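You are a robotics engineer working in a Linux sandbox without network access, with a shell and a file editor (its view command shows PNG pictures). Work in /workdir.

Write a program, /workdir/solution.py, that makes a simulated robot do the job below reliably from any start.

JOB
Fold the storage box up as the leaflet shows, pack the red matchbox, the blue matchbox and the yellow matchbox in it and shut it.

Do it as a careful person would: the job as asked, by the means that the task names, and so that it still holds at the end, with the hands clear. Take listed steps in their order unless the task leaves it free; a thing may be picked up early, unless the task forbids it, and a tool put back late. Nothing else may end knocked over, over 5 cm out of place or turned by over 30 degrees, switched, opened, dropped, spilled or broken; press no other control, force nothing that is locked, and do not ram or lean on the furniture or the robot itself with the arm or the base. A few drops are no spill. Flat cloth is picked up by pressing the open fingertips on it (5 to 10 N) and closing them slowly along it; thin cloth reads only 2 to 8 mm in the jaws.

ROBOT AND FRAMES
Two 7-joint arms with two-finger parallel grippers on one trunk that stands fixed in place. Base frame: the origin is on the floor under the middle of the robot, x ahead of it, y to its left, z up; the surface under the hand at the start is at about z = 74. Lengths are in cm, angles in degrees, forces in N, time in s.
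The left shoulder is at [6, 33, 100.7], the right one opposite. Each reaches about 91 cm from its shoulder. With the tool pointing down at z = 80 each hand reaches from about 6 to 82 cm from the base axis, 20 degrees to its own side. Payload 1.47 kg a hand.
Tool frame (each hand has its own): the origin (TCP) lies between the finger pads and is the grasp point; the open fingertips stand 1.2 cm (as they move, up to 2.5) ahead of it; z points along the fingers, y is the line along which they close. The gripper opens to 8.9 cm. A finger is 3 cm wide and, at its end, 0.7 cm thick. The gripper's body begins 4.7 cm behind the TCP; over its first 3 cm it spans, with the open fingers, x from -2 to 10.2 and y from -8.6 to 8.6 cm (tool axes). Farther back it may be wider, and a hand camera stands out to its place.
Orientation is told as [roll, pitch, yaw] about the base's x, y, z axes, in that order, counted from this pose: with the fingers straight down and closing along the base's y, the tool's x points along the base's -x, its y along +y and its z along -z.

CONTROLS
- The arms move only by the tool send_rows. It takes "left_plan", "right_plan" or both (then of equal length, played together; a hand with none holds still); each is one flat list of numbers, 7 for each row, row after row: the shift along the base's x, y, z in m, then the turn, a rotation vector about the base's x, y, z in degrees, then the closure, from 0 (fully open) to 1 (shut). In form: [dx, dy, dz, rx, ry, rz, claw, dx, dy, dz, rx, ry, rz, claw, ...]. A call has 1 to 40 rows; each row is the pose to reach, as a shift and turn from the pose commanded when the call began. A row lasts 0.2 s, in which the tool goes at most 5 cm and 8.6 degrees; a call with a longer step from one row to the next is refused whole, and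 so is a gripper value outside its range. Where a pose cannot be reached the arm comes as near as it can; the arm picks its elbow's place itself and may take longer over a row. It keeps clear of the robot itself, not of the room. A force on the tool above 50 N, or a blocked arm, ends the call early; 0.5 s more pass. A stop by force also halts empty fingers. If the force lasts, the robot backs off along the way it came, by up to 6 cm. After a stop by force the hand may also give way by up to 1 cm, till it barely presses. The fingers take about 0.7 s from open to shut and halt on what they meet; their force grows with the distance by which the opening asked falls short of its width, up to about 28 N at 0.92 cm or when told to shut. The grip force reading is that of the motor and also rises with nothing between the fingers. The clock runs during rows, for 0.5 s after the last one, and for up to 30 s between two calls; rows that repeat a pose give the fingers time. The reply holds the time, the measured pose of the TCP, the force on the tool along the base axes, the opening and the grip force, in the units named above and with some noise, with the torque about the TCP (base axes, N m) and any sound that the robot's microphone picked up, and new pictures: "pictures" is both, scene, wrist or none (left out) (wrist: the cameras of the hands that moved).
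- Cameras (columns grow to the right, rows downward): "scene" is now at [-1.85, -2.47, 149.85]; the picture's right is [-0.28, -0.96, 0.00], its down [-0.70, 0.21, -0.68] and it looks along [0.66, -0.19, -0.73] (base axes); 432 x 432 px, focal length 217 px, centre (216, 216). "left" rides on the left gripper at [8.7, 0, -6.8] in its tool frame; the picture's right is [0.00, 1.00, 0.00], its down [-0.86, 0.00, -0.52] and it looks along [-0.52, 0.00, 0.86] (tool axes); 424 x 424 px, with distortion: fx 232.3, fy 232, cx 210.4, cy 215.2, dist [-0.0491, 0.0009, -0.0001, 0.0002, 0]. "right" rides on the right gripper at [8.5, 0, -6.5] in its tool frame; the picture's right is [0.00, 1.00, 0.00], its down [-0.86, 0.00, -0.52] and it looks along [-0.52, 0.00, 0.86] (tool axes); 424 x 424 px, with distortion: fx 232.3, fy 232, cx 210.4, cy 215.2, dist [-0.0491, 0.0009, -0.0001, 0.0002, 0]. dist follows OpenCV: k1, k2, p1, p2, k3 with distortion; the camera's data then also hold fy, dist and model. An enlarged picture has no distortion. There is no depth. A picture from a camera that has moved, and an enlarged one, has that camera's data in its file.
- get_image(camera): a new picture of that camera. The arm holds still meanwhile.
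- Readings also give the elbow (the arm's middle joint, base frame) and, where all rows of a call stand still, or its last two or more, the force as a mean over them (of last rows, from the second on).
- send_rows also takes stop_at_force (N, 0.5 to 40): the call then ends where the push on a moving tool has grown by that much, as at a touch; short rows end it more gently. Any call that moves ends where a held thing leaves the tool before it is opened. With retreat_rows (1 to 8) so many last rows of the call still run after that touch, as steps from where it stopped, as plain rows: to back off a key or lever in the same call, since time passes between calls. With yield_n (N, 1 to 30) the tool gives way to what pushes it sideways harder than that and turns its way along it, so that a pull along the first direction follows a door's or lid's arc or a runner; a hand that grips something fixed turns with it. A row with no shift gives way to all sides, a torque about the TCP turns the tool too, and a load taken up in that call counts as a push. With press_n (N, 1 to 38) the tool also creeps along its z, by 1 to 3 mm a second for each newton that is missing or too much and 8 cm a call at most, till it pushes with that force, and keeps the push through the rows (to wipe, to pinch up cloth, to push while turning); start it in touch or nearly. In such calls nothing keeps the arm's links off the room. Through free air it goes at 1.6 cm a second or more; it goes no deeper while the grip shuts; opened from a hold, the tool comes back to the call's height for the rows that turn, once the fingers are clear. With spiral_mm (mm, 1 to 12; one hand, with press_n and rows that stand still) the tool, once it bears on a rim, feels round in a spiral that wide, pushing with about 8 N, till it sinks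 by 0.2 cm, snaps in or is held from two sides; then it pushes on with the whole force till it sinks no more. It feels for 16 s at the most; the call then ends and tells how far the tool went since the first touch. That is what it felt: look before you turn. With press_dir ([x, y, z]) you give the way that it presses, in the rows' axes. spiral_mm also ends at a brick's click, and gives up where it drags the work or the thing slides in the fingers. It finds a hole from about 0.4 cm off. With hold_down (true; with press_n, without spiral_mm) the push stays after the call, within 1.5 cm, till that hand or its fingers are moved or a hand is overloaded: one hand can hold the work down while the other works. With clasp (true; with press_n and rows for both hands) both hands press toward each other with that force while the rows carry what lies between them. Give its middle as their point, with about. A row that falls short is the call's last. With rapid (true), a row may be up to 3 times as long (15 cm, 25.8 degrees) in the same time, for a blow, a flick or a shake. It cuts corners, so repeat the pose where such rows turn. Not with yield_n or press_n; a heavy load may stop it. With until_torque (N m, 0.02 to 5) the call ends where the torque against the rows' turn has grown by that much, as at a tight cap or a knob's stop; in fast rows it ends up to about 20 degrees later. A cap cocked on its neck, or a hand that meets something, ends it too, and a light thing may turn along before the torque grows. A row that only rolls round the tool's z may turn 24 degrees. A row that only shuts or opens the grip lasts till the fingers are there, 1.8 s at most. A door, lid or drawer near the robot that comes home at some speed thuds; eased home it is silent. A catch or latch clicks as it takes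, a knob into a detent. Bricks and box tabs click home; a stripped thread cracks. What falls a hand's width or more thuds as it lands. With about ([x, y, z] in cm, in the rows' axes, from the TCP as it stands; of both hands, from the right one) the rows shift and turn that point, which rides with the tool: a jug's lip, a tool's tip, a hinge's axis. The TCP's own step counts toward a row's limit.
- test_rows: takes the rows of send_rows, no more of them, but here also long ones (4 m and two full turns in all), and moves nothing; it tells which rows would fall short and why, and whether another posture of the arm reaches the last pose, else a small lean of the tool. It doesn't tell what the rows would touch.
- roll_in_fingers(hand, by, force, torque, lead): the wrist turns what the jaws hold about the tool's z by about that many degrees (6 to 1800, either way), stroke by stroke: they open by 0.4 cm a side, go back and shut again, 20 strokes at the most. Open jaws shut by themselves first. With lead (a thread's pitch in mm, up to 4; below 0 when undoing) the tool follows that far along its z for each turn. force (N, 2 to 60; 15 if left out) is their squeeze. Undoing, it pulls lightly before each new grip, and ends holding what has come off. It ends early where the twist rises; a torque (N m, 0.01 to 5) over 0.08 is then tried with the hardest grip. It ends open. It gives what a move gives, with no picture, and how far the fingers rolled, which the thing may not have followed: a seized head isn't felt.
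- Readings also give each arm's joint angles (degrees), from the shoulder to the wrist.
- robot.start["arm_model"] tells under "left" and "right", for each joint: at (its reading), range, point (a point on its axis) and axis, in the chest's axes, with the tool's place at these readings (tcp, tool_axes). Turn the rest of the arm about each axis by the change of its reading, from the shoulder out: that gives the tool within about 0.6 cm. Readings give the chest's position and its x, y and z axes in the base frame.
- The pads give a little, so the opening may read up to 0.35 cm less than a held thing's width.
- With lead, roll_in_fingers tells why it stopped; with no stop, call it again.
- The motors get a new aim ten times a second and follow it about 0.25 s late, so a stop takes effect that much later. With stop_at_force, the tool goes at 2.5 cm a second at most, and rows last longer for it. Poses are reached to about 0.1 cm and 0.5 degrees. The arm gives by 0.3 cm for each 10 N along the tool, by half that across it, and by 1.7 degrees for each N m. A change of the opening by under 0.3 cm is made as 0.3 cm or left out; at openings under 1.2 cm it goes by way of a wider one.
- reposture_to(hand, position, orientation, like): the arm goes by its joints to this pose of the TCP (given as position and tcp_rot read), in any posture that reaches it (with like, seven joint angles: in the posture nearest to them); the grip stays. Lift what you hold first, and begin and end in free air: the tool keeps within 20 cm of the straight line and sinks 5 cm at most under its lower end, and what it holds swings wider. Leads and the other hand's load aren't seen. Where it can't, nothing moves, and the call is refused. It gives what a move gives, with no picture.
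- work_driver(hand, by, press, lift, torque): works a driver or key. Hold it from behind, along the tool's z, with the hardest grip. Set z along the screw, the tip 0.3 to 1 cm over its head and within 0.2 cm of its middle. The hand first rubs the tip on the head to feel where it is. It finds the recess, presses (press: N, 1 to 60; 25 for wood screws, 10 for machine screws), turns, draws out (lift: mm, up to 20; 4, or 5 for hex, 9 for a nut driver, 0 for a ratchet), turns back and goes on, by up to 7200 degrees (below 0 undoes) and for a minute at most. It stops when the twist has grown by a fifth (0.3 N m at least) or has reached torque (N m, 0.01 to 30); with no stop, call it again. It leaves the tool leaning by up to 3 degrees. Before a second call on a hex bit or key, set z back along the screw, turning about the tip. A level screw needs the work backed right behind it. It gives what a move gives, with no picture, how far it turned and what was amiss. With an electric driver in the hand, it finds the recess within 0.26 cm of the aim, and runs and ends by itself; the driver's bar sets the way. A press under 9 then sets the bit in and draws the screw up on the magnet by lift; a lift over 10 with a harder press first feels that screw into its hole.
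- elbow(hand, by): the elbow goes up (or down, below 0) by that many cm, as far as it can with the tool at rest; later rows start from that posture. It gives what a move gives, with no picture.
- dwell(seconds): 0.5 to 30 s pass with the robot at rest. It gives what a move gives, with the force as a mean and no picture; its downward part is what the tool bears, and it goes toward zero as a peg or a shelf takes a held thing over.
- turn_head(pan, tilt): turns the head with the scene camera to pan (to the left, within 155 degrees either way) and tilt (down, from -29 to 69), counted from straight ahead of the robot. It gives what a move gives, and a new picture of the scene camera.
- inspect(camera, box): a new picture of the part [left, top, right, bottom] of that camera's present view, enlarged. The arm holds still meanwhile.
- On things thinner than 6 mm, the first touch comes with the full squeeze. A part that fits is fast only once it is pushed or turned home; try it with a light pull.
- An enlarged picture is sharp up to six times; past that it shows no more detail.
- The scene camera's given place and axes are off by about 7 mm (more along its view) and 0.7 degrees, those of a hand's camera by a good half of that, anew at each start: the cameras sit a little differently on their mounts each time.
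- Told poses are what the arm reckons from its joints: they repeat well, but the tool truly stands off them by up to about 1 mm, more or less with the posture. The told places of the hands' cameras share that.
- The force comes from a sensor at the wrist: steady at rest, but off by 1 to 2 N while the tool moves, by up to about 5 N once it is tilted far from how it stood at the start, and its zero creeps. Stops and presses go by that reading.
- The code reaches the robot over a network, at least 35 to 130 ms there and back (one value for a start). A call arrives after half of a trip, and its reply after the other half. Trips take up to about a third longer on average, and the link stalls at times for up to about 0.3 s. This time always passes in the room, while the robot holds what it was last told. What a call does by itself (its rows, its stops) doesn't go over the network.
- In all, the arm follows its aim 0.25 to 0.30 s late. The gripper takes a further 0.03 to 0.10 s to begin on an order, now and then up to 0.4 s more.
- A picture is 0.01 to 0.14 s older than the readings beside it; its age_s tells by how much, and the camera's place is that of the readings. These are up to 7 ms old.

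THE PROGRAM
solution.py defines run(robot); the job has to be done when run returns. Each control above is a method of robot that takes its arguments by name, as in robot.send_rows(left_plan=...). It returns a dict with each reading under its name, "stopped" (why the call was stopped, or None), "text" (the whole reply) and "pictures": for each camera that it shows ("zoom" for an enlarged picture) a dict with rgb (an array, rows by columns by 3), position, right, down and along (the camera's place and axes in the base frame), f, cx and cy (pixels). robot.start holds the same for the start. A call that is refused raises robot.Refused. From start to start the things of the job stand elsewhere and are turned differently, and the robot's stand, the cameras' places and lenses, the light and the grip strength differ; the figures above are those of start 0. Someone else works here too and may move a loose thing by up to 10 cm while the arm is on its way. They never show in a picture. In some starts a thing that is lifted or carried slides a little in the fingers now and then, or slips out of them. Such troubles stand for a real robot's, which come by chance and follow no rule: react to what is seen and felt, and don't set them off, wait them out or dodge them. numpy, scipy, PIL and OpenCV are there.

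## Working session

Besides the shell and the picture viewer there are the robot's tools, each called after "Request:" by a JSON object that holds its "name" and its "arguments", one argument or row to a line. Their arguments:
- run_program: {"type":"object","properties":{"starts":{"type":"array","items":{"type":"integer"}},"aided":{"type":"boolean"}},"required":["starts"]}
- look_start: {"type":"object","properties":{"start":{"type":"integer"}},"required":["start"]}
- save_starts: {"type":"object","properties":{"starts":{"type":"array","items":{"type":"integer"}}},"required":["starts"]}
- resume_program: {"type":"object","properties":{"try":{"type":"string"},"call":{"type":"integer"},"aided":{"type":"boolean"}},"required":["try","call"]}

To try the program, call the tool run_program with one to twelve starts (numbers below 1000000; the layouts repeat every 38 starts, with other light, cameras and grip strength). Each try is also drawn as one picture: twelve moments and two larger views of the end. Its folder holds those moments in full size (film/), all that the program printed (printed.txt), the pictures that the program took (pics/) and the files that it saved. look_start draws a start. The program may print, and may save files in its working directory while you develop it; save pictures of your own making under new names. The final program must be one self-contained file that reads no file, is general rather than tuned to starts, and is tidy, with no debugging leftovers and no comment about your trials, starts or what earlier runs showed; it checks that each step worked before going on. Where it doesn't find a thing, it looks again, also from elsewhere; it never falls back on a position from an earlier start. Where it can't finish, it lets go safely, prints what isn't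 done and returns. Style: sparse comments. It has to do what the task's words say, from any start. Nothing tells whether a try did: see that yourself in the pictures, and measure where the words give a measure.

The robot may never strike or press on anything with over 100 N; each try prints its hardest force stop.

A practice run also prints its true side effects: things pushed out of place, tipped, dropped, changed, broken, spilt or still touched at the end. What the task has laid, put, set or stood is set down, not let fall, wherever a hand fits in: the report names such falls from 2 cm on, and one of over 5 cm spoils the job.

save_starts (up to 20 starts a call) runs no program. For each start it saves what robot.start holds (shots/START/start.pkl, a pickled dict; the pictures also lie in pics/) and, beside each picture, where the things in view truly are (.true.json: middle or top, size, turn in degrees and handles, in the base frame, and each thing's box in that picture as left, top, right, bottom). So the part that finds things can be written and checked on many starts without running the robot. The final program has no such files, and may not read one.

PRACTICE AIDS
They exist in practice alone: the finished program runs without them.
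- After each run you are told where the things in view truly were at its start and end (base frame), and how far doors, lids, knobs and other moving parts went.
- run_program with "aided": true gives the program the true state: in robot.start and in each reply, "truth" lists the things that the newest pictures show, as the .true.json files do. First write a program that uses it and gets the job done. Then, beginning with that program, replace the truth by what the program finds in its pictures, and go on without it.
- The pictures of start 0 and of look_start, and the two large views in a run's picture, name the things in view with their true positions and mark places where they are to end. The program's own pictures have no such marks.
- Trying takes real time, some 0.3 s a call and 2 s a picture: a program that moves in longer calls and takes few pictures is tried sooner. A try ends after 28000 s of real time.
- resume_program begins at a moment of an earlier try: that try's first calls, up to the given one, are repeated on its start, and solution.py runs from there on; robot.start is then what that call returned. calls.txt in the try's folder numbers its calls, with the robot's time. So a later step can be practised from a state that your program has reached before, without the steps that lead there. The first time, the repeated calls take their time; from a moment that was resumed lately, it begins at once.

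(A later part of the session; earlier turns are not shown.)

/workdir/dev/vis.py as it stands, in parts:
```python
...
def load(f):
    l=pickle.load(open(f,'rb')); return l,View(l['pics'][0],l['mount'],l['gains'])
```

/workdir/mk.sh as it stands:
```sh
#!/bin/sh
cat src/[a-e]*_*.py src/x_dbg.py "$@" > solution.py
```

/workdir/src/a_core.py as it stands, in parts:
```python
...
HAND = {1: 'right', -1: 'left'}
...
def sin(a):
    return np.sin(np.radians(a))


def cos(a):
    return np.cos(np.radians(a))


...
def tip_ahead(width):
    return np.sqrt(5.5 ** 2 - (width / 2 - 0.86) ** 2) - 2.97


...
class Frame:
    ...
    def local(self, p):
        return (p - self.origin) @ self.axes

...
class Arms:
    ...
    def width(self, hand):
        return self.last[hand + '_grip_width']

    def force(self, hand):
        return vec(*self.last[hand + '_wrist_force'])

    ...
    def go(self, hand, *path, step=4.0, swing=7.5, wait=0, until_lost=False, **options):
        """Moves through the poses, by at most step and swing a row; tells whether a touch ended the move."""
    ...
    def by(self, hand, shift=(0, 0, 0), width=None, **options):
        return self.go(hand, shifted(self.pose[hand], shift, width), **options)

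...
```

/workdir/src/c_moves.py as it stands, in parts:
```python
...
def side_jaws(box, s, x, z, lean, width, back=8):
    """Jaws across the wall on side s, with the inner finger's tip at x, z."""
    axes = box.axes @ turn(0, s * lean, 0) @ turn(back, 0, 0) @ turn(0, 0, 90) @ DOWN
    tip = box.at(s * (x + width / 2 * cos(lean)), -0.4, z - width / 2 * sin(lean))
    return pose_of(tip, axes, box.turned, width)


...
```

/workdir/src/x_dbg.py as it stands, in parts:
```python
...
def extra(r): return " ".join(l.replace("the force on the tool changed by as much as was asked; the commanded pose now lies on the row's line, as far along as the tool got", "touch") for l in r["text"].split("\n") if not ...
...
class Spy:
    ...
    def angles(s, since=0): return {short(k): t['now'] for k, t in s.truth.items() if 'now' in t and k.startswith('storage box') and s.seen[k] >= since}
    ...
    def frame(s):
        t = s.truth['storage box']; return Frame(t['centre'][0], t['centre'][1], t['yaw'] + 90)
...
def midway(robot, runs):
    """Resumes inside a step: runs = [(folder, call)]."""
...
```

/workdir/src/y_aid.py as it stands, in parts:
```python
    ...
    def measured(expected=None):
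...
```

Request:
{"name": "resume_program", "arguments": {
  "try": "060_start16",
  "call": 331,
  "aided": true
}}

```text
start 16: the program ran to its end; ended at 682 s after 22 calls; force stops 0; side effects: keepsake lid is still touched; keepsake right dust is still touched; picture: runs/061_start16/film.png
truly, at the start (base frame, cm): storage box middle [54.5, -29.5, 74.1], turned -71.0 degrees; red matchbox middle [71.3, -9.4, 74.8], turned -105.0 degrees; storage box inside top [54.9, -29.3, 74.2], turned -71.0 degrees; blue matchbox middle [76.7, -43.2, 74.8], turned 99.0 degrees; yellow matchbox middle [71.4, -0.6, 74.8], turned -178.0 degrees; short paste brush middle [64.4, 1.5, 83.6], turned -90.0 degrees; yellow little drawer middle [56.0, 10.5, 79.2], turned 0.0 degrees; storage box right front ear middle [50.6, -42.2, 74.1], turned to -0.0 degrees (shut 90.0, open 0.0); glue pot middle [63.5, 1.5, 77.3], turned -90.0 degrees; storage box left inner wall middle [48.9, -13.3, 74.1], turned to 0.0 degrees (shut 90.0, open 0.0); storage box right wall top middle [59.2, -42.9, 74.1], turned to 0.0 degrees (shut 90.0, open 0.0); storage box right outer wall middle [58.3, -40.1, 74.1], turned to -0.0 degrees (shut 90.0, open 0.0); storage box right inner wall middle [60.2, -45.6, 74.1], turned to 0.0 degrees (shut 90.0, open 0.0); storage box front wall middle [47.0, -32.1, 74.1], turned to 0.0 degrees (shut 90.0, open 0.0); red little drawer middle [69.5, 10.0, 79.2], turned -86.0 degrees; storage box left wall top middle [49.8, -16.0, 74.1], turned to 0.0 degrees (shut 90.0, open 0.0)
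truly, at the end (base frame, cm): storage box middle [49.9, -27.5, 74.1], turned -81.0 degrees; red matchbox middle [53.0, -65.0, 74.8], turned -180.0 degrees; storage box inside top [50.3, -27.4, 74.2], turned -81.0 degrees; blue matchbox middle [60.9, -64.9, 74.8], turned 180.0 degrees; yellow matchbox middle [45.1, -64.6, 74.8], turned 178.0 degrees; storage box left outer wall middle [48.5, -19.0, 76.8], turned to 89.5 degrees (shut 90.0, open 0.0); storage box left inner wall middle [48.6, -19.4, 76.9], turned to 93.0 degrees (shut 90.0, open 0.0); storage box left wall top middle [48.6, -19.2, 79.5], turned to 87.5 degrees (shut 90.0, open 0.0); storage box left front ear middle [45.5, -19.7, 76.8], turned to 89.4 degrees (shut 90.0, open 0.0); storage box right lid wing middle [56.9, -36.2, 84.9], turned to -0.1 degrees (shut 90.0, open 0.0); storage box left back ear middle [51.6, -18.7, 76.7], turned to 89.5 degrees (shut 90.0, open 0.0); storage box front wall middle [44.5, -28.3, 76.8], turned to 87.1 degrees (shut 90.0, open 0.0); storage box left lid wing middle [53.9, -17.0, 84.9], turned to -0.4 degrees (shut 90.0, open 0.0); storage box tuck flap middle [55.4, -26.6, 92.4], turned to 0.2 degrees (shut 90.0, open 0.0); storage box lid middle [55.4, -26.6, 84.7], turned to 1.8 degrees (shut 90.0, open 0.0); storage box back wall middle [55.3, -26.6, 76.8], turned to 88.0 degrees (shut 90.0, open 0.0)
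truly, parts that move: storage box right front ear turns from 90 (shut) to 0 (open) degrees: -0 at the start, -13.3 to 162 on the way, 85.2 at the end; storage box left inner wall turns from 90 (shut) to 0 (open) degrees: 0 at the start, 0 to 95.8 on the way, 93 at the end; storage box right wall top turns from 90 (shut) to 0 (open) degrees: 0 at the start, 0 to 8.3 on the way, 1.2 at the end; storage box right outer wall turns from 90 (shut) to 0 (open) degrees: -0 at the start, -0 to 87.2 on the way, 44 at the end; storage box right inner wall turns from 90 (shut) to 0 (open) degrees: 0 at the start, 0 to 7.7 on the way, 1.2 at the end; storage box front wall turns from 90 (shut) to 0 (open) degrees: 0 at the start, 0 to 144.3 on the way, 87.1 at the end; storage box left wall top turns from 90 (shut) to 0 (open) degrees: 0 at the start, -0.3 to 100.6 on the way, 87.5 at the end; storage box right back ear turns from 90 (shut) to 0 (open) degrees: 0 at the start, -3.8 to 160 on the way, 84.2 at the end
start 88.9 100.4 44.6 foot 5.03 1.19 ears 89.4 89.4 FW 86.1 BW 87.6 w 3.09 tip [-7.24 -0.52  1.9 ] F [0.7 0.5 1.4] tilt 0 yaw 0.1 
155 89.1 100.6 54.2 foot 5.82 0.71 ears 89.4 89.4 FW 86.1 BW 87.6 w 2.55 tip [-7.42 -0.53  1.37] F [ 0.5 -0.2  1.1] tilt 0 yaw 0.1 
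163 89.2 100.6 62.4 foot 6.53 0.43 ears 89.4 89.4 FW 86.1 BW 87.6 w 2.01 tip [-7.68 -0.52  1.12] F [0.3 0.3 1.4] tilt 0 yaw 0.1 
171 89.1 86.3 82.6 foot 7.06 0.41 ears 89.4 89.4 FW 86.1 BW 87.5 w 1.56 tip [-7.87 -0.44  1.11] F [1.1 0.6 0.9] tilt 0 yaw 0.1 
180 89.5 85.1 94.4 foot 8.06 0.30 ears 89.4 89.4 FW 86.1 BW 87.7 w 0.72 tip [-8.36 -0.48  1.19] F [0.5 0.3 0. ] tilt 0 yaw 0.1 
shut 89.5 85.1 94.4 foot 8.06 0.30 ears 89.4 89.4 FW 86.1 BW 87.7 w 0.72 tip [-8.37 -0.46  1.19] F [0.  0.3 0.2] tilt 0 yaw 0.1 
open 89.5 85.2 94.0 foot 8.03 0.30 ears 89.4 89.4 FW 86.1 BW 87.7 w 2.49 tip [-8.27 -0.48  1.19] F [0.  0.3 0.2] tilt 0 yaw 0.1 
lean 0 89.6 86.5 94.0 foot 8.15 0.29 ears 89.4 89.5 FW 86.1 BW 87.8 w 0.63 tip [-8.33 -0.57  1.18] F [-0.3  0.3  0.2] tilt 0 yaw 0.1 
  open 89.5 86.6 92.6 foot 8.03 0.29 ears 89.4 89.4 FW 86.1 BW 87.8 w 1.56 tip [-8.32 -0.57  1.17] F [0.2 0.4 0.5] tilt 0 yaw 0.1 
lean -2 90.5 87.2 93.3 foot 8.15 0.27 ears 90.0 90.0 FW 86.1 BW 87.8 w 0.69 tip [-8.38 -0.55  1.2 ] F [-2.2 -0.4  1.5] tilt 0 yaw 0.1 heard: click, click
  open 89.5 87.2 93.2 foot 8.14 0.28 ears 89.4 89.5 FW 86.8 BW 87.8 w 1.56 tip [-8.29 -0.56  1.18] F [0.  0.2 0.4] tilt 0 yaw 0.1 
lean -4 90.5 87.2 93.3 foot 8.15 0.27 ears 90.0 90.0 FW 86.9 BW 87.9 w 0.75 tip [-8.34 -0.49  1.25] F [-3.  -0.6  1.8] tilt 0 yaw 0.1 
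  open 89.5 87.2 93.2 foot 8.14 0.28 ears 89.4 89.5 FW 87.0 BW 87.9 w 1.44 tip [-8.33 -0.6   1.24] F [0.1 0.4 0.2] tilt 0 yaw 0.1 
lean 4 89.5 87.5 93.0 foot 8.15 0.28 ears 89.4 89.4 FW 87.0 BW 87.9 w 0.81 tip [-8.36 -0.47  1.15] F [2.6 0.7 0.8] tilt 0 yaw 0.1 
  open 89.5 87.5 93.0 foot 8.15 0.28 ears 89.4 89.5 FW 87.1 BW 87.9 w 1.47 tip [-8.39 -0.47  1.12] F [0.  0.3 0.4] tilt 0 yaw 0.1 
lean 6 89.5 87.5 93.0 foot 8.15 0.28 ears 89.4 89.4 FW 87.1 BW 87.9 w 0.93 tip [-8.22 -0.62  1.12] F [3.1 0.4 0.5] tilt 0 yaw 0.1 
  open 89.5 87.5 93.0 foot 8.15 0.28 ears 89.4 89.5 FW 87.1 BW 88.0 w 1.53 tip [-8.36 -0.61  1.13] F [-0.2  0.4  0.4] tilt 0 yaw 0.1
```

```bash
cd /workdir; cat > src/t2.py <<'EOF'
def run(robot):
    spy, job = midway(robot, [('060_start16', 337), ('060_start19', 436)])
    s = -1 if spy.tag == 'inL' else 1
    arms, box, hand = job.arms, job.box, HAND[s]; S = hand[0].upper()
    def say(t):
        A = spy.angles(); o, w, i = A[S + 'OW'], A[S + 'WT'], A[S + 'IW']
        x = 8.57 + 5.43 * cos(o) + 0.47 * cos(o + w) + 5.4 * cos(o + w + i); z = .085 + 5.43 * sin(o) + 0.47 * sin(o + w) + 5.26 * sin(o + w + i)
        T = spy.frame(); p, ax = arms.measured(hand); tip = T.local(p + ax[:, 2] * tip_ahead(arms.width(hand)))
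        print(t, o, w, i, 'foot %.2f %.2f' % (x, z), 'w', arms.width(hand), 'tip', tip, 'F', (arms.force(hand) @ box.axes).round(1), extra(arms.last)[-20:])
    say('start')
    for lean in (0, -2):
        arms.go(hand, side_jaws(box, s, 8.35 - 0.75, 1.2, lean, 1.5), wait=1)
        arms.by(hand, width=0, wait=5); say('lean %d' % lean)
        arms.by(hand, width=1.5, wait=3); say('  open')
    arms.by(hand, (0, 0, 6.5))
    arms.go(hand, side_jaws(box, s, 8.2, 7, 0, 0, 5), wait=2)
    arms.by(hand, (0, 0, -2), step=0.2, stop_at_force=10); say('top')
    arms.by(hand, (0, 0, 3))
EOF
./mk.sh src/y_aid.py src/t2.py
```

```text
(no output)
```

Request:
{"name": "resume_program", "arguments": {
  "try": "060_start16",
  "call": 337,
  "aided": true
}}

```text
start 16: the program ran to its end; ended at 673 s after 10 calls; force stops 0; side effects: keepsake lid is still touched; keepsake right dust is still touched; picture: runs/062_start16/film.png
truly, at the start (base frame, cm): storage box middle [54.5, -29.5, 74.1], turned -71.0 degrees; red matchbox middle [71.3, -9.4, 74.8], turned -105.0 degrees; storage box inside top [54.9, -29.3, 74.2], turned -71.0 degrees; blue matchbox middle [76.7, -43.2, 74.8], turned 99.0 degrees; yellow matchbox middle [71.4, -0.6, 74.8], turned -178.0 degrees; short paste brush middle [64.4, 1.5, 83.6], turned -90.0 degrees; yellow little drawer middle [56.0, 10.5, 79.2], turned 0.0 degrees; storage box right front ear middle [50.6, -42.2, 74.1], turned to -0.0 degrees (shut 90.0, open 0.0); glue pot middle [63.5, 1.5, 77.3], turned -90.0 degrees; storage box left inner wall middle [48.9, -13.3, 74.1], turned to 0.0 degrees (shut 90.0, open 0.0); storage box right wall top middle [59.2, -42.9, 74.1], turned to 0.0 degrees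 (shut 90.0, open 0.0); storage box right outer wall middle [58.3, -40.1, 74.1], turned to -0.0 degrees (shut 90.0, open 0.0); storage box right inner wall middle [60.2, -45.6, 74.1], turned to 0.0 degrees (shut 90.0, open 0.0); storage box front wall middle [47.0, -32.1, 74.1], turned to 0.0 degrees (shut 90.0, open 0.0); red little drawer middle [69.5, 10.0, 79.2], turned -86.0 degrees; storage box left wall top middle [49.8, -16.0, 74.1], turned to 0.0 degrees (shut 90.0, open 0.0)
truly, at the end (base frame, cm): storage box middle [49.9, -27.5, 74.1], turned -81.0 degrees; red matchbox middle [53.0, -65.0, 74.8], turned -180.0 degrees; storage box inside top [50.3, -27.4, 74.2], turned -81.0 degrees; blue matchbox middle [60.9, -64.9, 74.8], turned 180.0 degrees; yellow matchbox middle [45.1, -64.6, 74.8], turned 178.0 degrees; storage box right lid wing middle [56.9, -36.3, 84.9], turned to -0.2 degrees (shut 90.0, open 0.0); storage box left wall top middle [48.6, -19.2, 79.6], turned to 87.7 degrees (shut 90.0, open 0.0); storage box left lid wing middle [53.9, -17.0, 84.9], turned to -0.4 degrees (shut 90.0, open 0.0); storage box left inner wall middle [48.6, -19.5, 76.9], turned to 91.5 degrees (shut 90.0, open 0.0); storage box left outer wall middle [48.5, -19.0, 76.9], turned to 89.5 degrees (shut 90.0, open 0.0); storage box left front ear middle [45.5, -19.7, 76.8], turned to 89.4 degrees (shut 90.0, open 0.0); storage box tuck flap middle [55.4, -26.7, 92.4], turned to 0.2 degrees (shut 90.0, open 0.0); storage box lid middle [55.4, -26.7, 84.8], turned to 2.2 degrees (shut 90.0, open 0.0); storage box right inner wall middle [52.1, -42.0, 80.1], turned to 1.2 degrees (shut 90.0, open 0.0); storage box right back ear middle [54.3, -35.5, 76.7], turned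 to 84.4 degrees (shut 90.0, open 0.0); storage box front wall middle [44.4, -28.3, 76.8], turned to 86.8 degrees (shut 90.0, open 0.0)
truly, parts that move: storage box right front ear turns from 90 (shut) to 0 (open) degrees: -0 at the start, -0 to -0 on the way, -0 at the end; storage box left inner wall turns from 90 (shut) to 0 (open) degrees: 0 at the start, 0 to 105.5 on the way, 91.5 at the end; storage box right wall top turns from 90 (shut) to 0 (open) degrees: 0 at the start, 0 to 0 on the way, 0 at the end; storage box right outer wall turns from 90 (shut) to 0 (open) degrees: -0 at the start, -0 to -0 on the way, -0 at the end; storage box right inner wall turns from 90 (shut) to 0 (open) degrees: 0 at the start, 0 to 1.2 on the way, 1.2 at the end; storage box front wall turns from 90 (shut) to 0 (open) degrees: 0 at the start, 0 to 86.8 on the way, 86.8 at the end; storage box left wall top turns from 90 (shut) to 0 (open) degrees: 0 at the start, 0 to 100.6 on the way, 87.7 at the end; storage box left outer wall turns from 90 (shut) to 0 (open) degrees: 88.9 at the start, 88.9 to 90.5 on the way, 89.5 at the end
start 89.6 73.3 105.5 foot 8.01 0.40 w 2.52 tip [-8.37 -0.43  1.09] F [0.1 0.2 0.4] 
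lean 0 89.7 75.2 105.1 foot 8.14 0.38 w 0.63 tip [-8.41 -0.4   1.07] F [0.6 0.3 1.3] 
  open 89.5 79.4 99.8 foot 8.03 0.35 w 1.53 tip [-8.44 -0.41  1.12] F [0.2 0.4 0.3] 
lean -2 90.4 79.9 100.5 foot 8.14 0.33 w 0.63 tip [-8.38 -0.52  1.14] F [-1.6 -0.4  2.4] 
  open 89.5 80.5 98.7 foot 8.03 0.34 w 1.56 tip [-8.4  -0.52  1.12] F [0.1 0.4 0.4] 
top 90.5 87.7 91.5 foot 8.02 0.27 w 0.0 tip [-8.08 -0.5   5.68] F [-2.4 -2.   8.3] heard: click, click
```

Request:
{"name": "resume_program", "arguments": {
  "try": "060_start19",
  "call": 436,
  "aided": true
}}

```text
start 19: the program ran to its end; ended at 891 s after 10 calls; force stops 0; side effects: keepsake front is still touched; picture: runs/063_start19/film.png
truly, at the start (base frame, cm): storage box middle [51.3, -32.8, 74.1], turned -65.0 degrees; red matchbox middle [55.1, -9.1, 74.8], turned 20.0 degrees; storage box inside top [51.7, -32.6, 74.2], turned -65.0 degrees; blue matchbox middle [71.5, -51.5, 74.8], turned 136.0 degrees; yellow matchbox middle [68.5, -8.4, 74.8], turned 147.0 degrees; short paste brush middle [59.4, 1.5, 83.6], turned -90.0 degrees; storage box right front ear middle [48.7, -45.8, 74.1], turned to -0.0 degrees (shut 90.0, open 0.0); yellow little drawer middle [51.0, 10.5, 79.2], turned 0.0 degrees; storage box front wall middle [44.0, -36.2, 74.1], turned to 0.0 degrees (shut 90.0, open 0.0); storage box right outer wall middle [56.1, -43.0, 74.1], turned to -0.0 degrees (shut 90.0, open 0.0); storage box right wall top middle [57.3, -45.7, 74.1], turned to 0.0 degrees (shut 90.0, open 0.0); storage box right inner wall middle [58.5, -48.3, 74.1], turned to 0.0 degrees (shut 90.0, open 0.0); storage box left inner wall middle [44.1, -17.3, 74.1], turned to 0.0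 degrees (shut 90.0, open 0.0); storage box right back ear middle [63.0, -39.1, 74.1], turned to 0.0 degrees (shut 90.0, open 0.0); glue pot middle [58.5, 1.5, 77.3], turned -90.0 degrees; storage box back wall middle [58.6, -29.4, 74.1], turned to -0.0 degrees (shut 90.0, open 0.0)
truly, at the end (base frame, cm): storage box middle [44.2, -29.9, 74.1], turned -82.0 degrees; red matchbox middle [48.4, -66.2, 74.8], turned 0.0 degrees; storage box inside top [44.5, -29.8, 74.2], turned -82.0 degrees; blue matchbox middle [56.4, -66.2, 74.8], turned 180.0 degrees; yellow matchbox middle [40.4, -66.1, 74.8], turned -180.0 degrees; storage box left front ear middle [40.0, -22.0, 76.6], turned to 89.5 degrees (shut 90.0, open 0.0); storage box front wall middle [38.9, -30.6, 76.8], turned to 90.3 degrees (shut 90.0, open 0.0); storage box right wall top middle [45.3, -38.2, 79.5], turned to 88.8 degrees (shut 90.0, open 0.0); storage box right lid wing middle [50.9, -38.8, 84.9], turned to -0.0 degrees (shut 90.0, open 0.0); storage box left inner wall middle [43.0, -21.9, 76.9], turned to 91.3 degrees (shut 90.0, open 0.0); storage box left wall top middle [43.0, -21.6, 79.5], turned to 88.0 degrees (shut 90.0, open 0.0); storage box left outer wall middle [43.0, -21.4, 76.8], turned to 89.5 degrees (shut 90.0, open 0.0); storage box right inner wall middle [45.3, -37.9, 76.9], turned to 90.5 degrees (shut 90.0, open 0.0); storage box right outer wall middle [45.3, -38.4, 76.8], turned to 89.5 degrees (shut 90.0, open 0.0); storage box right front ear middle [42.3, -38.6, 76.6], turned to 89.5 degrees (shut 90.0, open 0.0); storage box right back ear middle [48.3, -37.7, 76.7], turned to 89.5 degrees (shut 90.0, open 0.0)
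truly, parts that move: storage box right front ear turns from 90 (shut) to 0 (open) degrees: -0 at the start, -13.1 to 160.9 on the way, 89.5 at the end; storage box front wall turns from 90 (shut) to 0 (open) degrees: 0 at the start, 0 to 144.2 on the way, 90.3 at the end; storage box right outer wall turns from 90 (shut) to 0 (open) degrees: -0 at the start, -0 to 90.4 on the way, 89.5 at the end; storage box right wall top turns from 90 (shut) to 0 (open) degrees: 0 at the start, 0 to 103.6 on the way, 88.8 at the end; storage box right inner wall turns from 90 (shut) to 0 (open) degrees: 0 at the start, 0 to 106.1 on the way, 90.5 at the end; storage box left inner wall turns from 90 (shut) to 0 (open) degrees: 0 at the start, 0 to 106.4 on the way, 91.3 at the end; storage box right back ear turns from 90 (shut) to 0 (open) degrees: 0 at the start, -3.7 to 163.9 on the way, 89.5 at the end; storage box back wall turns from 90 (shut) to 0 (open) degrees: -0 at the start, -0 to 90.7 on the way, 88.3 at the end
start 89.6 73.5 105.0 foot 7.98 0.39 w 2.52 tip [ 8.08 -0.41  1.04] F [-0.1 -0.1 -0.3] 
lean 0 90.0 74.2 106.1 foot 8.15 0.38 w 0.65 tip [ 8.33 -0.42  1.05] F [ 2.4 -0.8  1.8] 
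  open 89.5 80.5 98.6 foot 8.02 0.34 w 1.51 tip [ 8.14 -0.27  1.05] F [-0.1  0.1 -0.6] 
lean -2 90.4 80.7 99.8 foot 8.15 0.33 w 0.65 tip [ 8.36 -0.27  1.25] F [3.4 0.3 1.6] 
  open 89.5 81.5 97.7 foot 8.03 0.33 w 1.51 tip [ 8.17 -0.32  1.24] F [ 0.1 -0.1 -0.2] 
top 89.5 88.8 90.5 foot 8.03 0.27 w 0.0 tip [ 8.06 -0.35  5.71] F [-0.2 -0.5  1.4]  (right hand): touch
```

```bash
cd /workdir; cat > dev/jr.py <<'EOF'
import sys,pickle,numpy as np
np.set_printoptions(precision=0,suppress=True,linewidth=200)
hand=sys.argv[1]
for run in sys.argv[2:]:
    J=[j for j in pickle.load(open('runs/%s/joints.pkl'%run,'rb')) if j[2]==hand]
    tags=list(dict.fromkeys(j[1] for j in J)); out=[]
    for t in tags:
        a=np.array([j[3] for j in J if j[1]==t]); m=abs(a).max(0)
        flag=[ 'J%d:%d'%(k+1,a[abs(a[:,k]).argmax(),k]) for k,lim in ((0,120),(2,110),(4,110),(6,173)) if m[k]>lim]
        if flag: out.append(t+'('+','.join(flag)+')')
    print(run,' '.join(out))
EOF
python dev/jr.py right $(ls runs | grep ^060); echo; python dev/jr.py left $(ls runs | grep ^060)
```

```text
060_start1 survey(J1:-133,J3:133) park(J1:-175,J3:123,J7:175) front(J1:-124) back(J1:-147) beR(J1:-145) feL(J1:-145) feR(J1:-144) outR(J1:-143) outL(J1:-143) inL(J1:-143) inR(J1:-144) pack1(J1:-144,J7:175) pack2(J1:-146,J7:175) pack3(J1:-151,J3:113,J7:175) wingR(J1:-146) tuck(J1:-147) wingL(J1:-147) shut(J1:-148)
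060_start10 park(J1:-156,J3:141,J7:175) back(J1:-142) feL(J1:-137) pack2(J3:111,J7:175) pack3(J7:175)
060_start12 park(J7:175) front(J3:-111,J7:175) back(J1:-148) beL(J1:-151,J3:113) outR(J1:-145) outL(J1:-150,J3:113) inL(J1:-144) inR(J7:176) pack1(J7:175) pack2(J7:174) pack3(J7:175)
060_start13 park(J1:-167,J3:148,J7:175) front(J7:175) back(J1:-135,J3:119) outL(J3:110) inR(J7:173) pack1(J7:174) pack2(J1:-120,J3:126,J7:173) pack3(J3:113)
060_start14 park(J1:-170,J3:128) feL(J1:-141) inL(J1:-140)
060_start15 park(J1:-170,J3:139) feL(J1:-139)
060_start16 park(J1:-160,J3:146,J7:174) front(J7:175) back(J1:-139,J3:126) beR(J7:175) feL(J7:174) feR(J7:175) outR(J7:175) outL(J7:175) inL(J7:174)
060_start17 park(J1:-170,J3:174,J7:175)
060_start18 park(J7:175) pack2(J3:110)
060_start19 front(J1:-137,J3:136) back(J1:-124,J3:110) inL(J1:-139)
060_start3 park(J1:-159,J5:129,J7:175) back(J1:-136) inL(J1:-140)
060_start6 park(J1:-167,J3:125) front(J3:112) back(J1:-140) feL(J1:-147) pack2(J3:111,J7:174)

060_start1 beL(J7:-175) outL(J7:-175)
060_start10 front(J3:136) outL(J3:121) wingL(J3:119)
060_start12 outL(J7:-174)
060_start13 front(J7:174) outL(J7:-176)
060_start14 front(J3:144,J7:175) back(J7:175) beL(J5:-156,J7:175) feR(J7:174) outL(J7:173) inL(J7:175) wingL(J7:175) shut(J7:173)
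060_start15 front(J3:144) back(J7:175) beL(J5:-153,J7:175) feL(J7:174) outR(J7:173) outL(J7:175) inL(J7:175) inR(J7:174) tuck(J7:175)
060_start16 front(J7:175)
060_start17 
060_start18 front(J7:175)
060_start19 front(J7:175) outL(J1:175,J3:-129,J7:-176)
060_start3 front(J3:144,J7:175) back(J7:175) inL(J7:175)
060_start6 front(J3:134) wingL(J3:125)
```

```bash
cd /workdir; python - <<'EOF'
import pickle,numpy as np
np.set_printoptions(precision=0,suppress=True,linewidth=200)
J=[j for j in pickle.load(open('runs/060_start17/joints.pkl','rb')) if j[2]=='right']
for j in J[:70]:
    ax=j[6]; yaw=np.degrees(np.arctan2(-ax[1,0],-ax[0,0]))
    print(j[0],j[1],np.array(j[3]),'elb',np.array(j[4]),'tip',j[5],'yaw %.0f'%yaw)
EOF
tail -20 runs/060_start17/trace.txt | cut -c1-220
```

```text
3 survey [-49.  14.  70.  82. -14.  93. 166.] elb [ 16. -37. 129.] tip [ 55. -24. 112.] yaw 33
5 survey [-71.  44. 102. 107. -43.  86.  29.] elb [ 17. -50. 122.] tip [ 53. -27. 100.] yaw -170
7 survey [-30.  30.  67.  81. -27.  87. 120.] elb [ 23. -37. 125.] tip [ 59. -16. 104.] yaw 95
12 park [-33.  60.  39.  60. -36.  70. 156.] elb [ 31. -45. 112.] tip [ 73. -49.  79.] yaw 26
14 park [-33.  62.  38.  60. -36.  68. 155.] elb [ 31. -45. 111.] tip [ 73. -49.  77.] yaw 27
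15 park [-33.  64.  37.  60. -36.  66. 155.] elb [ 31. -46. 110.] tip [ 73. -49.  74.] yaw 27
16 park [-33.  64.  37.  60. -36.  66. 155.] elb [ 31. -46. 110.] tip [ 73. -49.  74.] yaw 27
17 park [-33.  62.  37.  60. -35.  68. 155.] elb [ 31. -45. 111.] tip [ 73. -49.  77.] yaw 27
18 park [-33.  62.  37.  60. -35.  68. 155.] elb [ 31. -45. 111.] tip [ 73. -49.  77.] yaw 27
19 park [-55.  49.  35.  82. -31.  58. 167.] elb [ 23. -52. 116.] tip [ 61. -65.  77.] yaw 0
20 park [-55.  52.  35.  82. -33.  56. 168.] elb [ 23. -52. 115.] tip [ 61. -65.  74.] yaw 0
21 park [-55.  52.  34.  82. -33.  56. 168.] elb [ 23. -53. 115.] tip [ 61. -65.  74.] yaw 0
22 park [-56.  48.  36.  82. -30.  60. 166.] elb [ 22. -51. 117.] tip [ 61. -65.  79.] yaw 0
25 park [  1.  70.  46.  44. -44.  79. 112.] elb [ 35. -29. 107.] tip [ 73. -11.  79.] yaw 101
27 park [  1.  71.  45.  45. -44.  76. 110.] elb [ 35. -29. 107.] tip [ 73. -11.  77.] yaw 102
28 park [  0.  74.  48.  45. -48.  75. 111.] elb [ 35. -29. 105.] tip [ 73. -11.  74.] yaw 102
29 park [ -0.  74.  48.  45. -48.  75. 111.] elb [ 35. -29. 106.] tip [ 73. -11.  74.] yaw 102
30 park [  0.  72.  48.  45. -46.  77. 111.] elb [ 35. -29. 106.] tip [ 73. -11.  77.] yaw 102
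31 park [-12.  66.  48.  58. -45.  72. 108.] elb [ 34. -35. 109.] tip [ 73. -19.  77.] yaw 102
32 park [-85.  56.  65. 101. -57.  64.   0.] elb [ 13. -58. 115.] tip [ 53. -65.  77.] yaw 180
33 park [-84.  58.  62. 101. -59.  61.   0.] elb [ 13. -58. 114.] tip [ 53. -65.  74.] yaw 180
34 park [-84.  58.  62. 100. -59.  61.   0.] elb [ 13. -59. 114.] tip [ 53. -65.  74.] yaw 180
35 park [-86.  53.  66. 100. -54.  64.  -2.] elb [ 13. -57. 117.] tip [ 53. -65.  79.] yaw 180
37 park [-145.    5.  150.  118.   -3.   62.  175.] elb [  9. -34. 130.] tip [ 53. -30.  98.] yaw 11
38 park [-160.    4.  165.  118.   -2.   62.  176.] elb [  9. -33. 130.] tip [ 53. -30.  98.] yaw 10
39 park [-171.    4.  175.  118.   -1.   62.  175.] elb [  9. -33. 130.] tip [ 53. -30.  98.] yaw 9
40 park [-170.    4.  174.  118.   -0.   62.  176.] elb [  9. -33. 130.] tip [ 53. -30.  98.] yaw 8
41 park [-170.    4.  174.  118.    0.   63.  175.] elb [  9. -33. 130.] tip [ 53. -30.  98.] yaw 8
42 park [-170.    4.  174.  118.    1.   63.  176.] elb [  9. -33. 130.] tip [ 53. -30.  98.] yaw 8
  File "solution.py", line 1174, in clear_mat
    self.bring(Frame(self.mat.edge + 8.5, self.mat.left - 24, 0), 2, 8)
    ~~~~~~~~~~^^^^^^^^^^^^^^^^^^^^^^^^^^^^^^^^^^^^^^^^^^^^^^^^^^^^^^^^^
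  File "solution.py", line 964, in bring
    self.measure()
    ~~~~~~~~~~~~^^
  File "solution.py", line 1355, in measured
    try: return measure(expected)
                ~~~~~~~^^^^^^^^^^
  File "solution.py", line 719, in measure
    self.travel(self.box.pose((x, y, z), (0, -4), 0, OPEN), 0)
    ~~~~~~~~~~~^^^^^^^^^^^^^^^^^^^^^^^^^^^^^^^^^^^^^^^^^^^^^^^
  File "solution.py", line 649, in travel
    self.arms.go('right', *[within_reach(raised(q, top - q[2])) for q in (now, goal) if q[2] < top - 1], goal, wait=1)
    ~~~~~~~~~~~~^^^^^^^^^^^^^^^^^^^^^^^^^^^^^^^^^^^^^^^^^^^^^^^^^^^^^^^^^^^^^^^^^^^^^^^^^^^^^^^^^^^^^^^^^^^^^^^^^^^^^^
  File "solution.py", line 211, in go
    raise Trouble('the %s hand could not reach its pose' % hand)
<run_path>.Trouble: the right hand could not reach its pose

# 43 end t71
```

```bash
cd /workdir; python - <<'EOF'
import pickle,numpy as np
np.set_printoptions(precision=0,suppress=True,linewidth=200)
for run,tags in (('060_start19',('outR','outL')),('060_start12',('outL',)),('060_start15',('beL','outL'))):
  print(run)
  J=[j for j in pickle.load(open('runs/%s/joints.pkl'%run,'rb')) if j[2]=='left' and j[1] in tags]
  for j in J[:26]:
    ax=j[6]; yaw=np.degrees(np.arctan2(ax[0,1]*-1,ax[1,1]))
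    print(j[0],j[1],np.array(j[3]),'elb',np.array(j[4]),'tip',j[5],'yaw %.0f'%yaw)
EOF
grep -h reposture runs/060_start19/trace.txt | grep left | cut -c1-150
```

```text
060_start19
246 outR [ 48.  -2.   5. 132.  16.  34. 142.] elb [  8.  30. 130.] tip [35. -9. 91.] yaw -79
247 outR [ 48.  -2.   5. 132.  16.  34. 142.] elb [  8.  30. 130.] tip [35. -9. 91.] yaw -80
248 outR [ 60.  54.   4.  67.  -4.  59. 165.] elb [ 19.  10. 114.] tip [ 37. -27.  76.] yaw -80
249 outR [ 60.  54.   4.  67.  -4.  60. 164.] elb [ 19.  10. 114.] tip [ 38. -27.  76.] yaw -80
250 outR [ 59.  42.   4.  90.  -3.  36. 164.] elb [ 18.  13. 119.] tip [ 37. -26.  77.] yaw -79
253 outR [ 62.  53.   2.  68.  -4.  59. 165.] elb [ 19.  10. 114.] tip [ 38. -27.  76.] yaw -80
256 outR [ 62.  53.   2.  68.  -4.  59. 166.] elb [ 18.  10. 114.] tip [ 37. -27.  76.] yaw -80
257 outR [ 62.  48.   2.  64.  -4.  68. 165.] elb [ 18.  11. 117.] tip [ 37. -27.  84.] yaw -80
258 outR [ 49.  -3.   4. 132.  16.  34. 141.] elb [  8.  30. 130.] tip [35. -9. 91.] yaw -80
263 outL [ 49.  -2.   4. 131.  16.  34. 141.] elb [  8.  30. 130.] tip [35. -9. 91.] yaw -80
264 outL [ 47. -10.   4. 119.  12.  54. 146.] elb [  6.  32. 130.] tip [ 35.  -9. 103.] yaw -80
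266 outL [  37.   -3.   15.  132.   18.   34. -131.] elb [  8.  30. 130.] tip [35. -9. 91.] yaw 10
272 outL [ 154.  -37. -114.  148.   -4.  -15. -140.] elb [ 26.  37. 123.] tip [38. -8. 81.] yaw 10
273 outL [ 175.  -48. -129.  138.   -1.  -23. -144.] elb [ 30.  31. 118.] tip [ 39. -13.  75.] yaw 10
275 outL [ 175.  -50. -114.  134.   38.  -32. -176.] elb [ 30.  30. 118.] tip [ 40. -14.  79.] yaw 10
276 outL [ 176.  -50. -114.  134.   38.  -32. -176.] elb [ 30.  30. 118.] tip [ 41. -14.  79.] yaw 10
277 outL [ 175.  -50. -114.  134.   38.  -32. -175.] elb [ 30.  30. 118.] tip [ 41. -15.  79.] yaw 10
278 outL [ 176.  -50. -114.  134.   38.  -31. -175.] elb [ 30.  30. 118.] tip [ 41. -15.  80.] yaw 10
279 outL [ 175.  -50. -114.  134.   37.  -31. -175.] elb [ 30.  30. 118.] tip [ 41. -15.  80.] yaw 10
280 outL [ 175.  -50. -114.  133.   38.  -31. -175.] elb [ 30.  30. 118.] tip [ 41. -15.  80.] yaw 10
283 outL [ 175.  -50. -114.  134.   38.  -31. -175.] elb [ 30.  30. 118.] tip [ 41. -15.  80.] yaw 10
284 outL [ 152.  -31.  -98.  150.   26.  -21. -156.] elb [ 22.  36. 125.] tip [38. -9. 86.] yaw 9
285 outL [ 109.   -5.  -56.  132.    9.   33. -122.] elb [ 10.  31. 130.] tip [35. -9. 91.] yaw 13
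294 outL [ 109.    8.  -56.  123.   25.   37. -131.] elb [  8.  25. 129.] tip [ 36. -13.  91.] yaw 13
295 outL [ 109.   -4.  -54.  112.    7.   53. -116.] elb [ 10.  31. 130.] tip [ 36. -13. 103.] yaw 13
297 outL [ 58.   4.  -4. 124.  16.  35. 142.] elb [ 10.  27. 130.] tip [ 36. -13.  91.] yaw -81
060_start12
351 outL [ 12.  10.  26. 117.  16.  41. 123.] elb [ 15.  29. 129.] tip [47. -5. 91.] yaw -85
352 outL [ 12.   3.  26. 104.  15.  60. 126.] elb [ 12.  30. 130.] tip [ 47.  -5. 103.] yaw -85
354 outL [  22.    9.   17.  117.   18.   42. -149.] elb [ 14.  28. 129.] tip [47. -5. 91.] yaw 5
360 outL [ -29.   43.   63.  128.   20.    8. -175.] elb [ 27.  40. 120.] tip [50. -4. 81.] yaw 5
361 outL [ -18.   56.   54.  121.   -8.    0. -154.] elb [ 32.  37. 114.] tip [51. -9. 75.] yaw 5
363 outL [   3.   50.   44.  112.   -3.   -7. -144.] elb [ 31.  28. 117.] tip [ 53. -17.  78.] yaw 5
364 outL [ -23.   45.   57.  130.  -11.   -6. -146.] elb [ 29.  38. 119.] tip [52. -6. 81.] yaw 6
367 outL [ -20.   17.   61.  118.   -0.   40. -132.] elb [ 18.  32. 128.] tip [47. -5. 91.] yaw 9
060_start15
164 beL [ 83.  -6. -16. 136.   0.  30. 173.] elb [  8.  31. 130.] tip [ 25. -13.  91.] yaw -74
165 beL [ 83.  -6. -16. 136.   0.  30. 174.] elb [  8.  31. 130.] tip [ 25. -13.  91.] yaw -72
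166 beL [ 76.  55. -11.  65.  11.  61. 172.] elb [ 14.   7. 113.] tip [ 30. -31.  76.] yaw -72
167 beL [ 76.  55. -11.  65.  11.  61. 172.] elb [ 14.   7. 113.] tip [ 31. -30.  76.] yaw -72
172 beL [ 76.  55. -11.  65.  11.  61. 172.] elb [ 14.   7. 113.] tip [ 30. -31.  76.] yaw -72
173 beL [ 76.  50. -12.  61.  10.  70. 173.] elb [ 13.   8. 116.] tip [ 30. -31.  84.] yaw -72
174 beL [ 82.  -6. -15. 136.   0.  29. 175.] elb [  8.  31. 130.] tip [ 25. -13.  91.] yaw -72
175 beL [ 75. -13.  -7. 123.  -0.  50. 176.] elb [  6.  34. 130.] tip [ 25. -13. 103.] yaw -72
177 beL [ 65.  -5.   2. 136.   4.  30. -98.] elb [  7.  31. 130.] tip [ 25. -13.  91.] yaw 18
178 beL [  40.   32.   14.  114. -154.   15.   39.] elb [ 20.  19. 123.] tip [ 41. -18.  77.] yaw 9
179 beL [ 59.  39.   8.  99. -64.  31. -43.] elb [ 17.  13. 120.] tip [ 38. -26.  77.] yaw 13
180 beL [  51.   16.    7.  126. -144.   12.   36.] elb [ 14.  23. 128.] tip [ 35. -16.  83.] yaw 9
183 beL [ 61.  -5.   6. 136.   5.  29. -99.] elb [  7.  31. 130.] tip [ 25. -13.  91.] yaw 18
285 outL [ 87.  -6. -20. 136.  -2.  29. 175.] elb [  8.  31. 130.] tip [ 25. -13.  91.] yaw -73
286 outL [ 78. -13. -10. 123.  -1.  50. 175.] elb [  6.  35. 130.] tip [ 25. -13. 103.] yaw -73
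288 outL [ 62.  -6.   5. 136.   5.  30. -99.] elb [  7.  31. 130.] tip [ 25. -13.  91.] yaw 18
294 outL [  -5.   39.   74.  154.   34.  -40. -150.] elb [ 26.  30. 122.] tip [ 28. -11.  81.] yaw 18
295 outL [  12.   51.   57.  142.   26.  -44. -150.] elb [ 29.  24. 117.] tip [ 30. -16.  75.] yaw 18
297 outL [  35.   44.   44.  123.   45.  -38. -152.] elb [ 23.  17. 119.] tip [ 33. -24.  78.] yaw 18
298 outL [  16.   33.   58.  149.   35.  -44. -140.] elb [ 22.  24. 124.] tip [ 30. -13.  81.] yaw 18
301 outL [ 88.  -6. -21. 137.  -0.  29. -92.] elb [  8.  32. 130.] tip [ 25. -13.  91.] yaw 21
2 survey t2 reposture left [48.8, -38.0, -15.1, 129.3, -9.2, 87.9, -142.9] 
79 front t153 reposture left [32.7, -17.0, 2.8, 124.5, 19.2, 61.9, 117.8] 
167 beL t338 reposture left [37.4, -9.4, 13.6, 118.6, 13.7, 53.3, -122.3] 
185 beR t378 reposture left [32.3, -9.9, 18.4, 118.8, 15.0, 53.4, 146.1] 
207 feL t424 reposture left [38.3, -10.0, 13.2, 119.4, 13.9, 52.9, -123.1] 
220 feL t452 reposture left [37.6, -9.9, 13.7, 118.9, 13.9, 53.5, -0.2] 
230 feR t468 reposture left [48.7, -9.7, 3.0, 119.2, 12.0, 52.9, 147.1] 
265 outL t532 reposture left [36.4, -9.9, 14.1, 119.0, 15.0, 53.7, -126.6] 
296 outL t593 reposture left [58.4, -2.3, -5.1, 111.3, 11.0, 53.4, 147.3] 
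310 outL t623 reposture left [37.5, -8.2, 12.1, 117.2, 14.8, 54.4, -128.2] 
326 outL t654 reposture left [35.6, -8.3, 14.0, 117.3, 14.9, 54.3, -2.2] 
334 inL t670 reposture left [36.6, -8.2, 12.9, 117.3, 15.2, 54.4, 140.9] 
346 inL t697 reposture left [36.7, -8.1, 12.8, 117.2, 15.0, 54.4, -128.9] 
380 inL t761 reposture left [41.4, -8.1, 8.1, 117.3, 14.2, 54.3, 141.4] 
392 inL t785 reposture left [38.0, -8.3, 11.3, 117.4, 14.9, 54.2, -129.1] 
419 inR t840 reposture left [41.0, -7.8, 8.2, 117.2, 14.4, 54.1, 140.7] 
```

```bash
cd /workdir; python - <<'EOF'
import pickle,numpy as np,glob,os
np.set_printoptions(precision=0,suppress=True,linewidth=200)
for f in sorted(glob.glob('runs/05[79]_*/joints.pkl')+glob.glob('runs/060_*/joints.pkl')):
    J=[j for j in pickle.load(open(f,'rb')) if j[2]=='left']
    out=[]
    for t in ('beL','feL','outL','inL','wingL'):
        a=np.array([j[3] for j in J if j[1]==t])
        if len(a): out.append('%s J1 %4d..%3d J2 %3d J6 %3d'%(t,a[:,0].min(),a[:,0].max(),a[:,1].min(),a[:,5].min()))
    print(f[5:-11].replace('start',''),' | '.join(out))
EOF
cat dev/sim.py | head -50
```

```text
057_0 beL J1   12.. 99 J2 -10 J6 -31 | feL J1  -13.. 40 J2 -15 J6 -30 | outL J1  -26.. 39 J2 -16 J6 -26 | inL J1   -3.. 75 J2  -8 J6 -30
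057_1 
057_12 
057_15 beL J1  -83.. 83 J2 -71 J6  11 | feL J1   39..108 J2 -13 J6 -37 | outL J1   27..127 J2  -8 J6 -42 | inL J1  -91..127 J2 -66 J6 -82
057_19 beL J1    4..100 J2 -11 J6 -31 | feL J1  -21.. 37 J2 -20 J6 -32 | outL J1  -17..175 J2 -53 J6 -37 | inL J1    5.. 85 J2  -5 J6 -32
057_2 
057_3 
057_4 
057_6 beL J1   13.. 99 J2  -8 J6 -30 | feL J1  -10.. 38 J2  -9 J6 -31 | outL J1  -25.. 42 J2 -17 J6 -28 | inL J1    3.. 78 J2  -9 J6 -30
057_7 
057_8 beL J1   63..116 J2 -12 J6 -42 | feL J1  -41.. 82 J2 -13 J6 -35 | outL J1   -5.. 90 J2 -13 J6 -42 | inL J1   44.. 82 J2 -12 J6 -38
057_9 beL J1  -11.. 86 J2  -4 J6 -25 | feL J1  -57.. 43 J2  -5 J6 -23 | outL J1  -62.. 43 J2  -5 J6 -21 | inL J1   -7.. 69 J2  -6 J6 -26
059_1 
059_11 beL J1   11.. 97 J2  -7 J6 -30 | feL J1   -9.. 37 J2  -7 J6 -28 | outL J1  -27.. 37 J2 -14 J6 -23 | inL J1   -4.. 72 J2  -6 J6 -27
059_12 beL J1  -15.. 68 J2   1 J6 -16 | feL J1  -19.. 19 J2   1 J6 -12 | outL J1  -30.. 22 J2   2 J6  -7 | inL J1  -29.. 49 J2   2 J6 -10
059_14 
059_15 beL J1   40.. 79 J2 -12 J6  12 | feL J1   29.. 98 J2 -13 J6 -38 | outL J1   -3.. 84 J2 -13 J6 -43 | inL J1   44.. 80 J2 -13 J6 -38
059_2 beL J1   -7.. 85 J2  -4 J6 -24 | feL J1  -54.. 45 J2  -4 J6 -22 | outL J1  -31.. 50 J2 -11 J6 -18 | inL J1   -8.. 63 J2  -3 J6 -22
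059_3 
059_4 beL J1  -12.. 69 J2   2 J6 -16 | feL J1  -40.. 24 J2   3 J6 -10 | outL J1  -28.. 22 J2   3 J6  -7 | inL J1  -23.. 50 J2   4 J6 -10
059_5 beL J1  -15.. 68 J2   1 J6 -15 | feL J1  -42.. 26 J2   2 J6 -11 | outL J1  -30.. 21 J2   3 J6  -8 | inL J1  -25.. 49 J2   3 J6 -10
059_7 beL J1   -6.. 83 J2  -3 J6 -24 | feL J1  -53.. 48 J2  -2 J6 -18 | outL J1  -28.. 42 J2   0 J6 -12 | inL J1  -20.. 56 J2  -1 J6 -14
060_1 beL J1  -15.. 70 J2   1 J6 -16 | feL J1  -19.. 13 J2   0 J6 -12 | outL J1  -29.. 21 J2   1 J6  -8 | inL J1  -28.. 50 J2   2 J6 -10 | wingL J1  -32.. 34 J2   1 J6   2
060_10 beL J1   -3.. 97 J2  -9 J6 -29 | feL J1  -22.. 37 J2 -19 J6 -29 | outL J1  -64.. 42 J2  -8 J6 -24 | inL J1    1.. 74 J2  -8 J6 -28 | wingL J1  -61.. 38 J2  -7 J6 -12
060_12 beL J1  -13.. 69 J2   2 J6 -15 | feL J1  -19.. 10 J2   2 J6 -11 | outL J1  -29.. 21 J2   3 J6  -6 | inL J1  -26.. 50 J2   3 J6  -9 | wingL J1  -26.. 34 J2   4 J6   7
060_13 beL J1   -5.. 88 J2  -4 J6 -25 | feL J1  -54.. 47 J2  -4 J6 -22 | outL J1  -28.. 40 J2  -4 J6 -19 | inL J1  -17.. 65 J2  -8 J6 -24 | wingL J1  -49.. 43 J2  -3 J6  -5
060_14 beL J1   39.. 81 J2 -13 J6  12 | feL J1   17..104 J2 -14 J6 -40 | outL J1   -8.. 84 J2 -13 J6 -42 | inL J1   34..119 J2 -13 J6 -40 | wingL J1   -6.. 80 J2 -25 J6 -36
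060_15 beL J1   39.. 83 J2 -12 J6  12 | feL J1   16.. 74 J2 -12 J6 -38 | outL J1   -5.. 87 J2 -13 J6 -44 | inL J1   44.. 90 J2 -13 J6 -38 | wingL J1  -12.. 77 J2 -29 J6 -35
060_16 beL J1  -13.. 82 J2  -4 J6 -22 | feL J1  -55.. 51 J2  -3 J6 -20 | outL J1  -55.. 46 J2  -4 J6 -17 | inL J1   -3.. 60 J2  -3 J6 -21
060_17 
060_18 beL J1    0.. 96 J2  -8 J6 -29 | feL J1   -5.. 38 J2  -8 J6 -29 | outL J1  -23.. 41 J2  -7 J6 -28 | inL J1   -4.. 80 J2 -11 J6 -33 | wingL J1  -26.. 40 J2 -17 J6 -14
060_19 beL J1   15..101 J2 -10 J6 -31 | feL J1  -20.. 39 J2 -20 J6 -31 | outL J1  -26..175 J2 -50 J6 -32 | inL J1   -5.. 74 J2  -8 J6 -29
060_3 beL J1   48..111 J2 -12 J6 -40 | feL J1   13.. 48 J2 -13 J6 -39 | outL J1   -9.. 80 J2 -12 J6 -40 | inL J1   23..118 J2 -12 J6 -40 | wingL J1  -13.. 71 J2 -24 J6 -29
060_6 beL J1   13..100 J2  -9 J6 -30 | feL J1  -12.. 38 J2 -17 J6 -31 | outL J1  -24.. 48 J2 -18 J6 -29 | inL J1    6.. 78 J2  -9 J6 -31 | wingL J1  -66.. 50 J2  -9 J6 -18
from kin import *
import solution as S
def swivel(h,j):
    p,A,P,Z=fk(h,j); sh=np.array([6,33 if h=='left' else -33,100.7]); w=p-24.4*A[:,2]; u=(w-sh)/np.linalg.norm(w-sh)
    e=P[3]-Z[3]*((P[3]-sh)@Z[3])-sh; e-=u*(e@u); up=np.array([0,0,1.])-u*u[2]; up/=np.linalg.norm(up)
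    return np.degrees(np.arctan2(e@np.cross(up,u),e@up))
if __name__=='__main__':
  for run in sys.argv[2:]:
    J={n:(tag,h,np.array(j)) for n,tag,h,j,*_ in pickle.load(open(f'runs/{run}/joints.pkl','rb'))}
    Q={}
    for n,tag,h,q in pickle.load(open(f'runs/{run}/poses.pkl','rb')): Q.setdefault(n,[]).append(q)
    prev=None
    for n,(tag,h,j) in J.items():
        if h!='left': continue
        if tag in sys.argv[1].split(',') and prev is not None:
            k=prev; lo=999
            for q in Q.get(n,[]): k,e=ik(h,k,*S.tool_pose(q)); lo=min(lo,k[5])
            if abs(j-prev).max()>12: print(run[4:],n,tag,j.round(),'sw%.0f'%swivel(h,j),'min-norm err',(k-j).round() if abs(k-j).max()>6 else 'ok','J6min %.0f'%lo)
        prev=j
```

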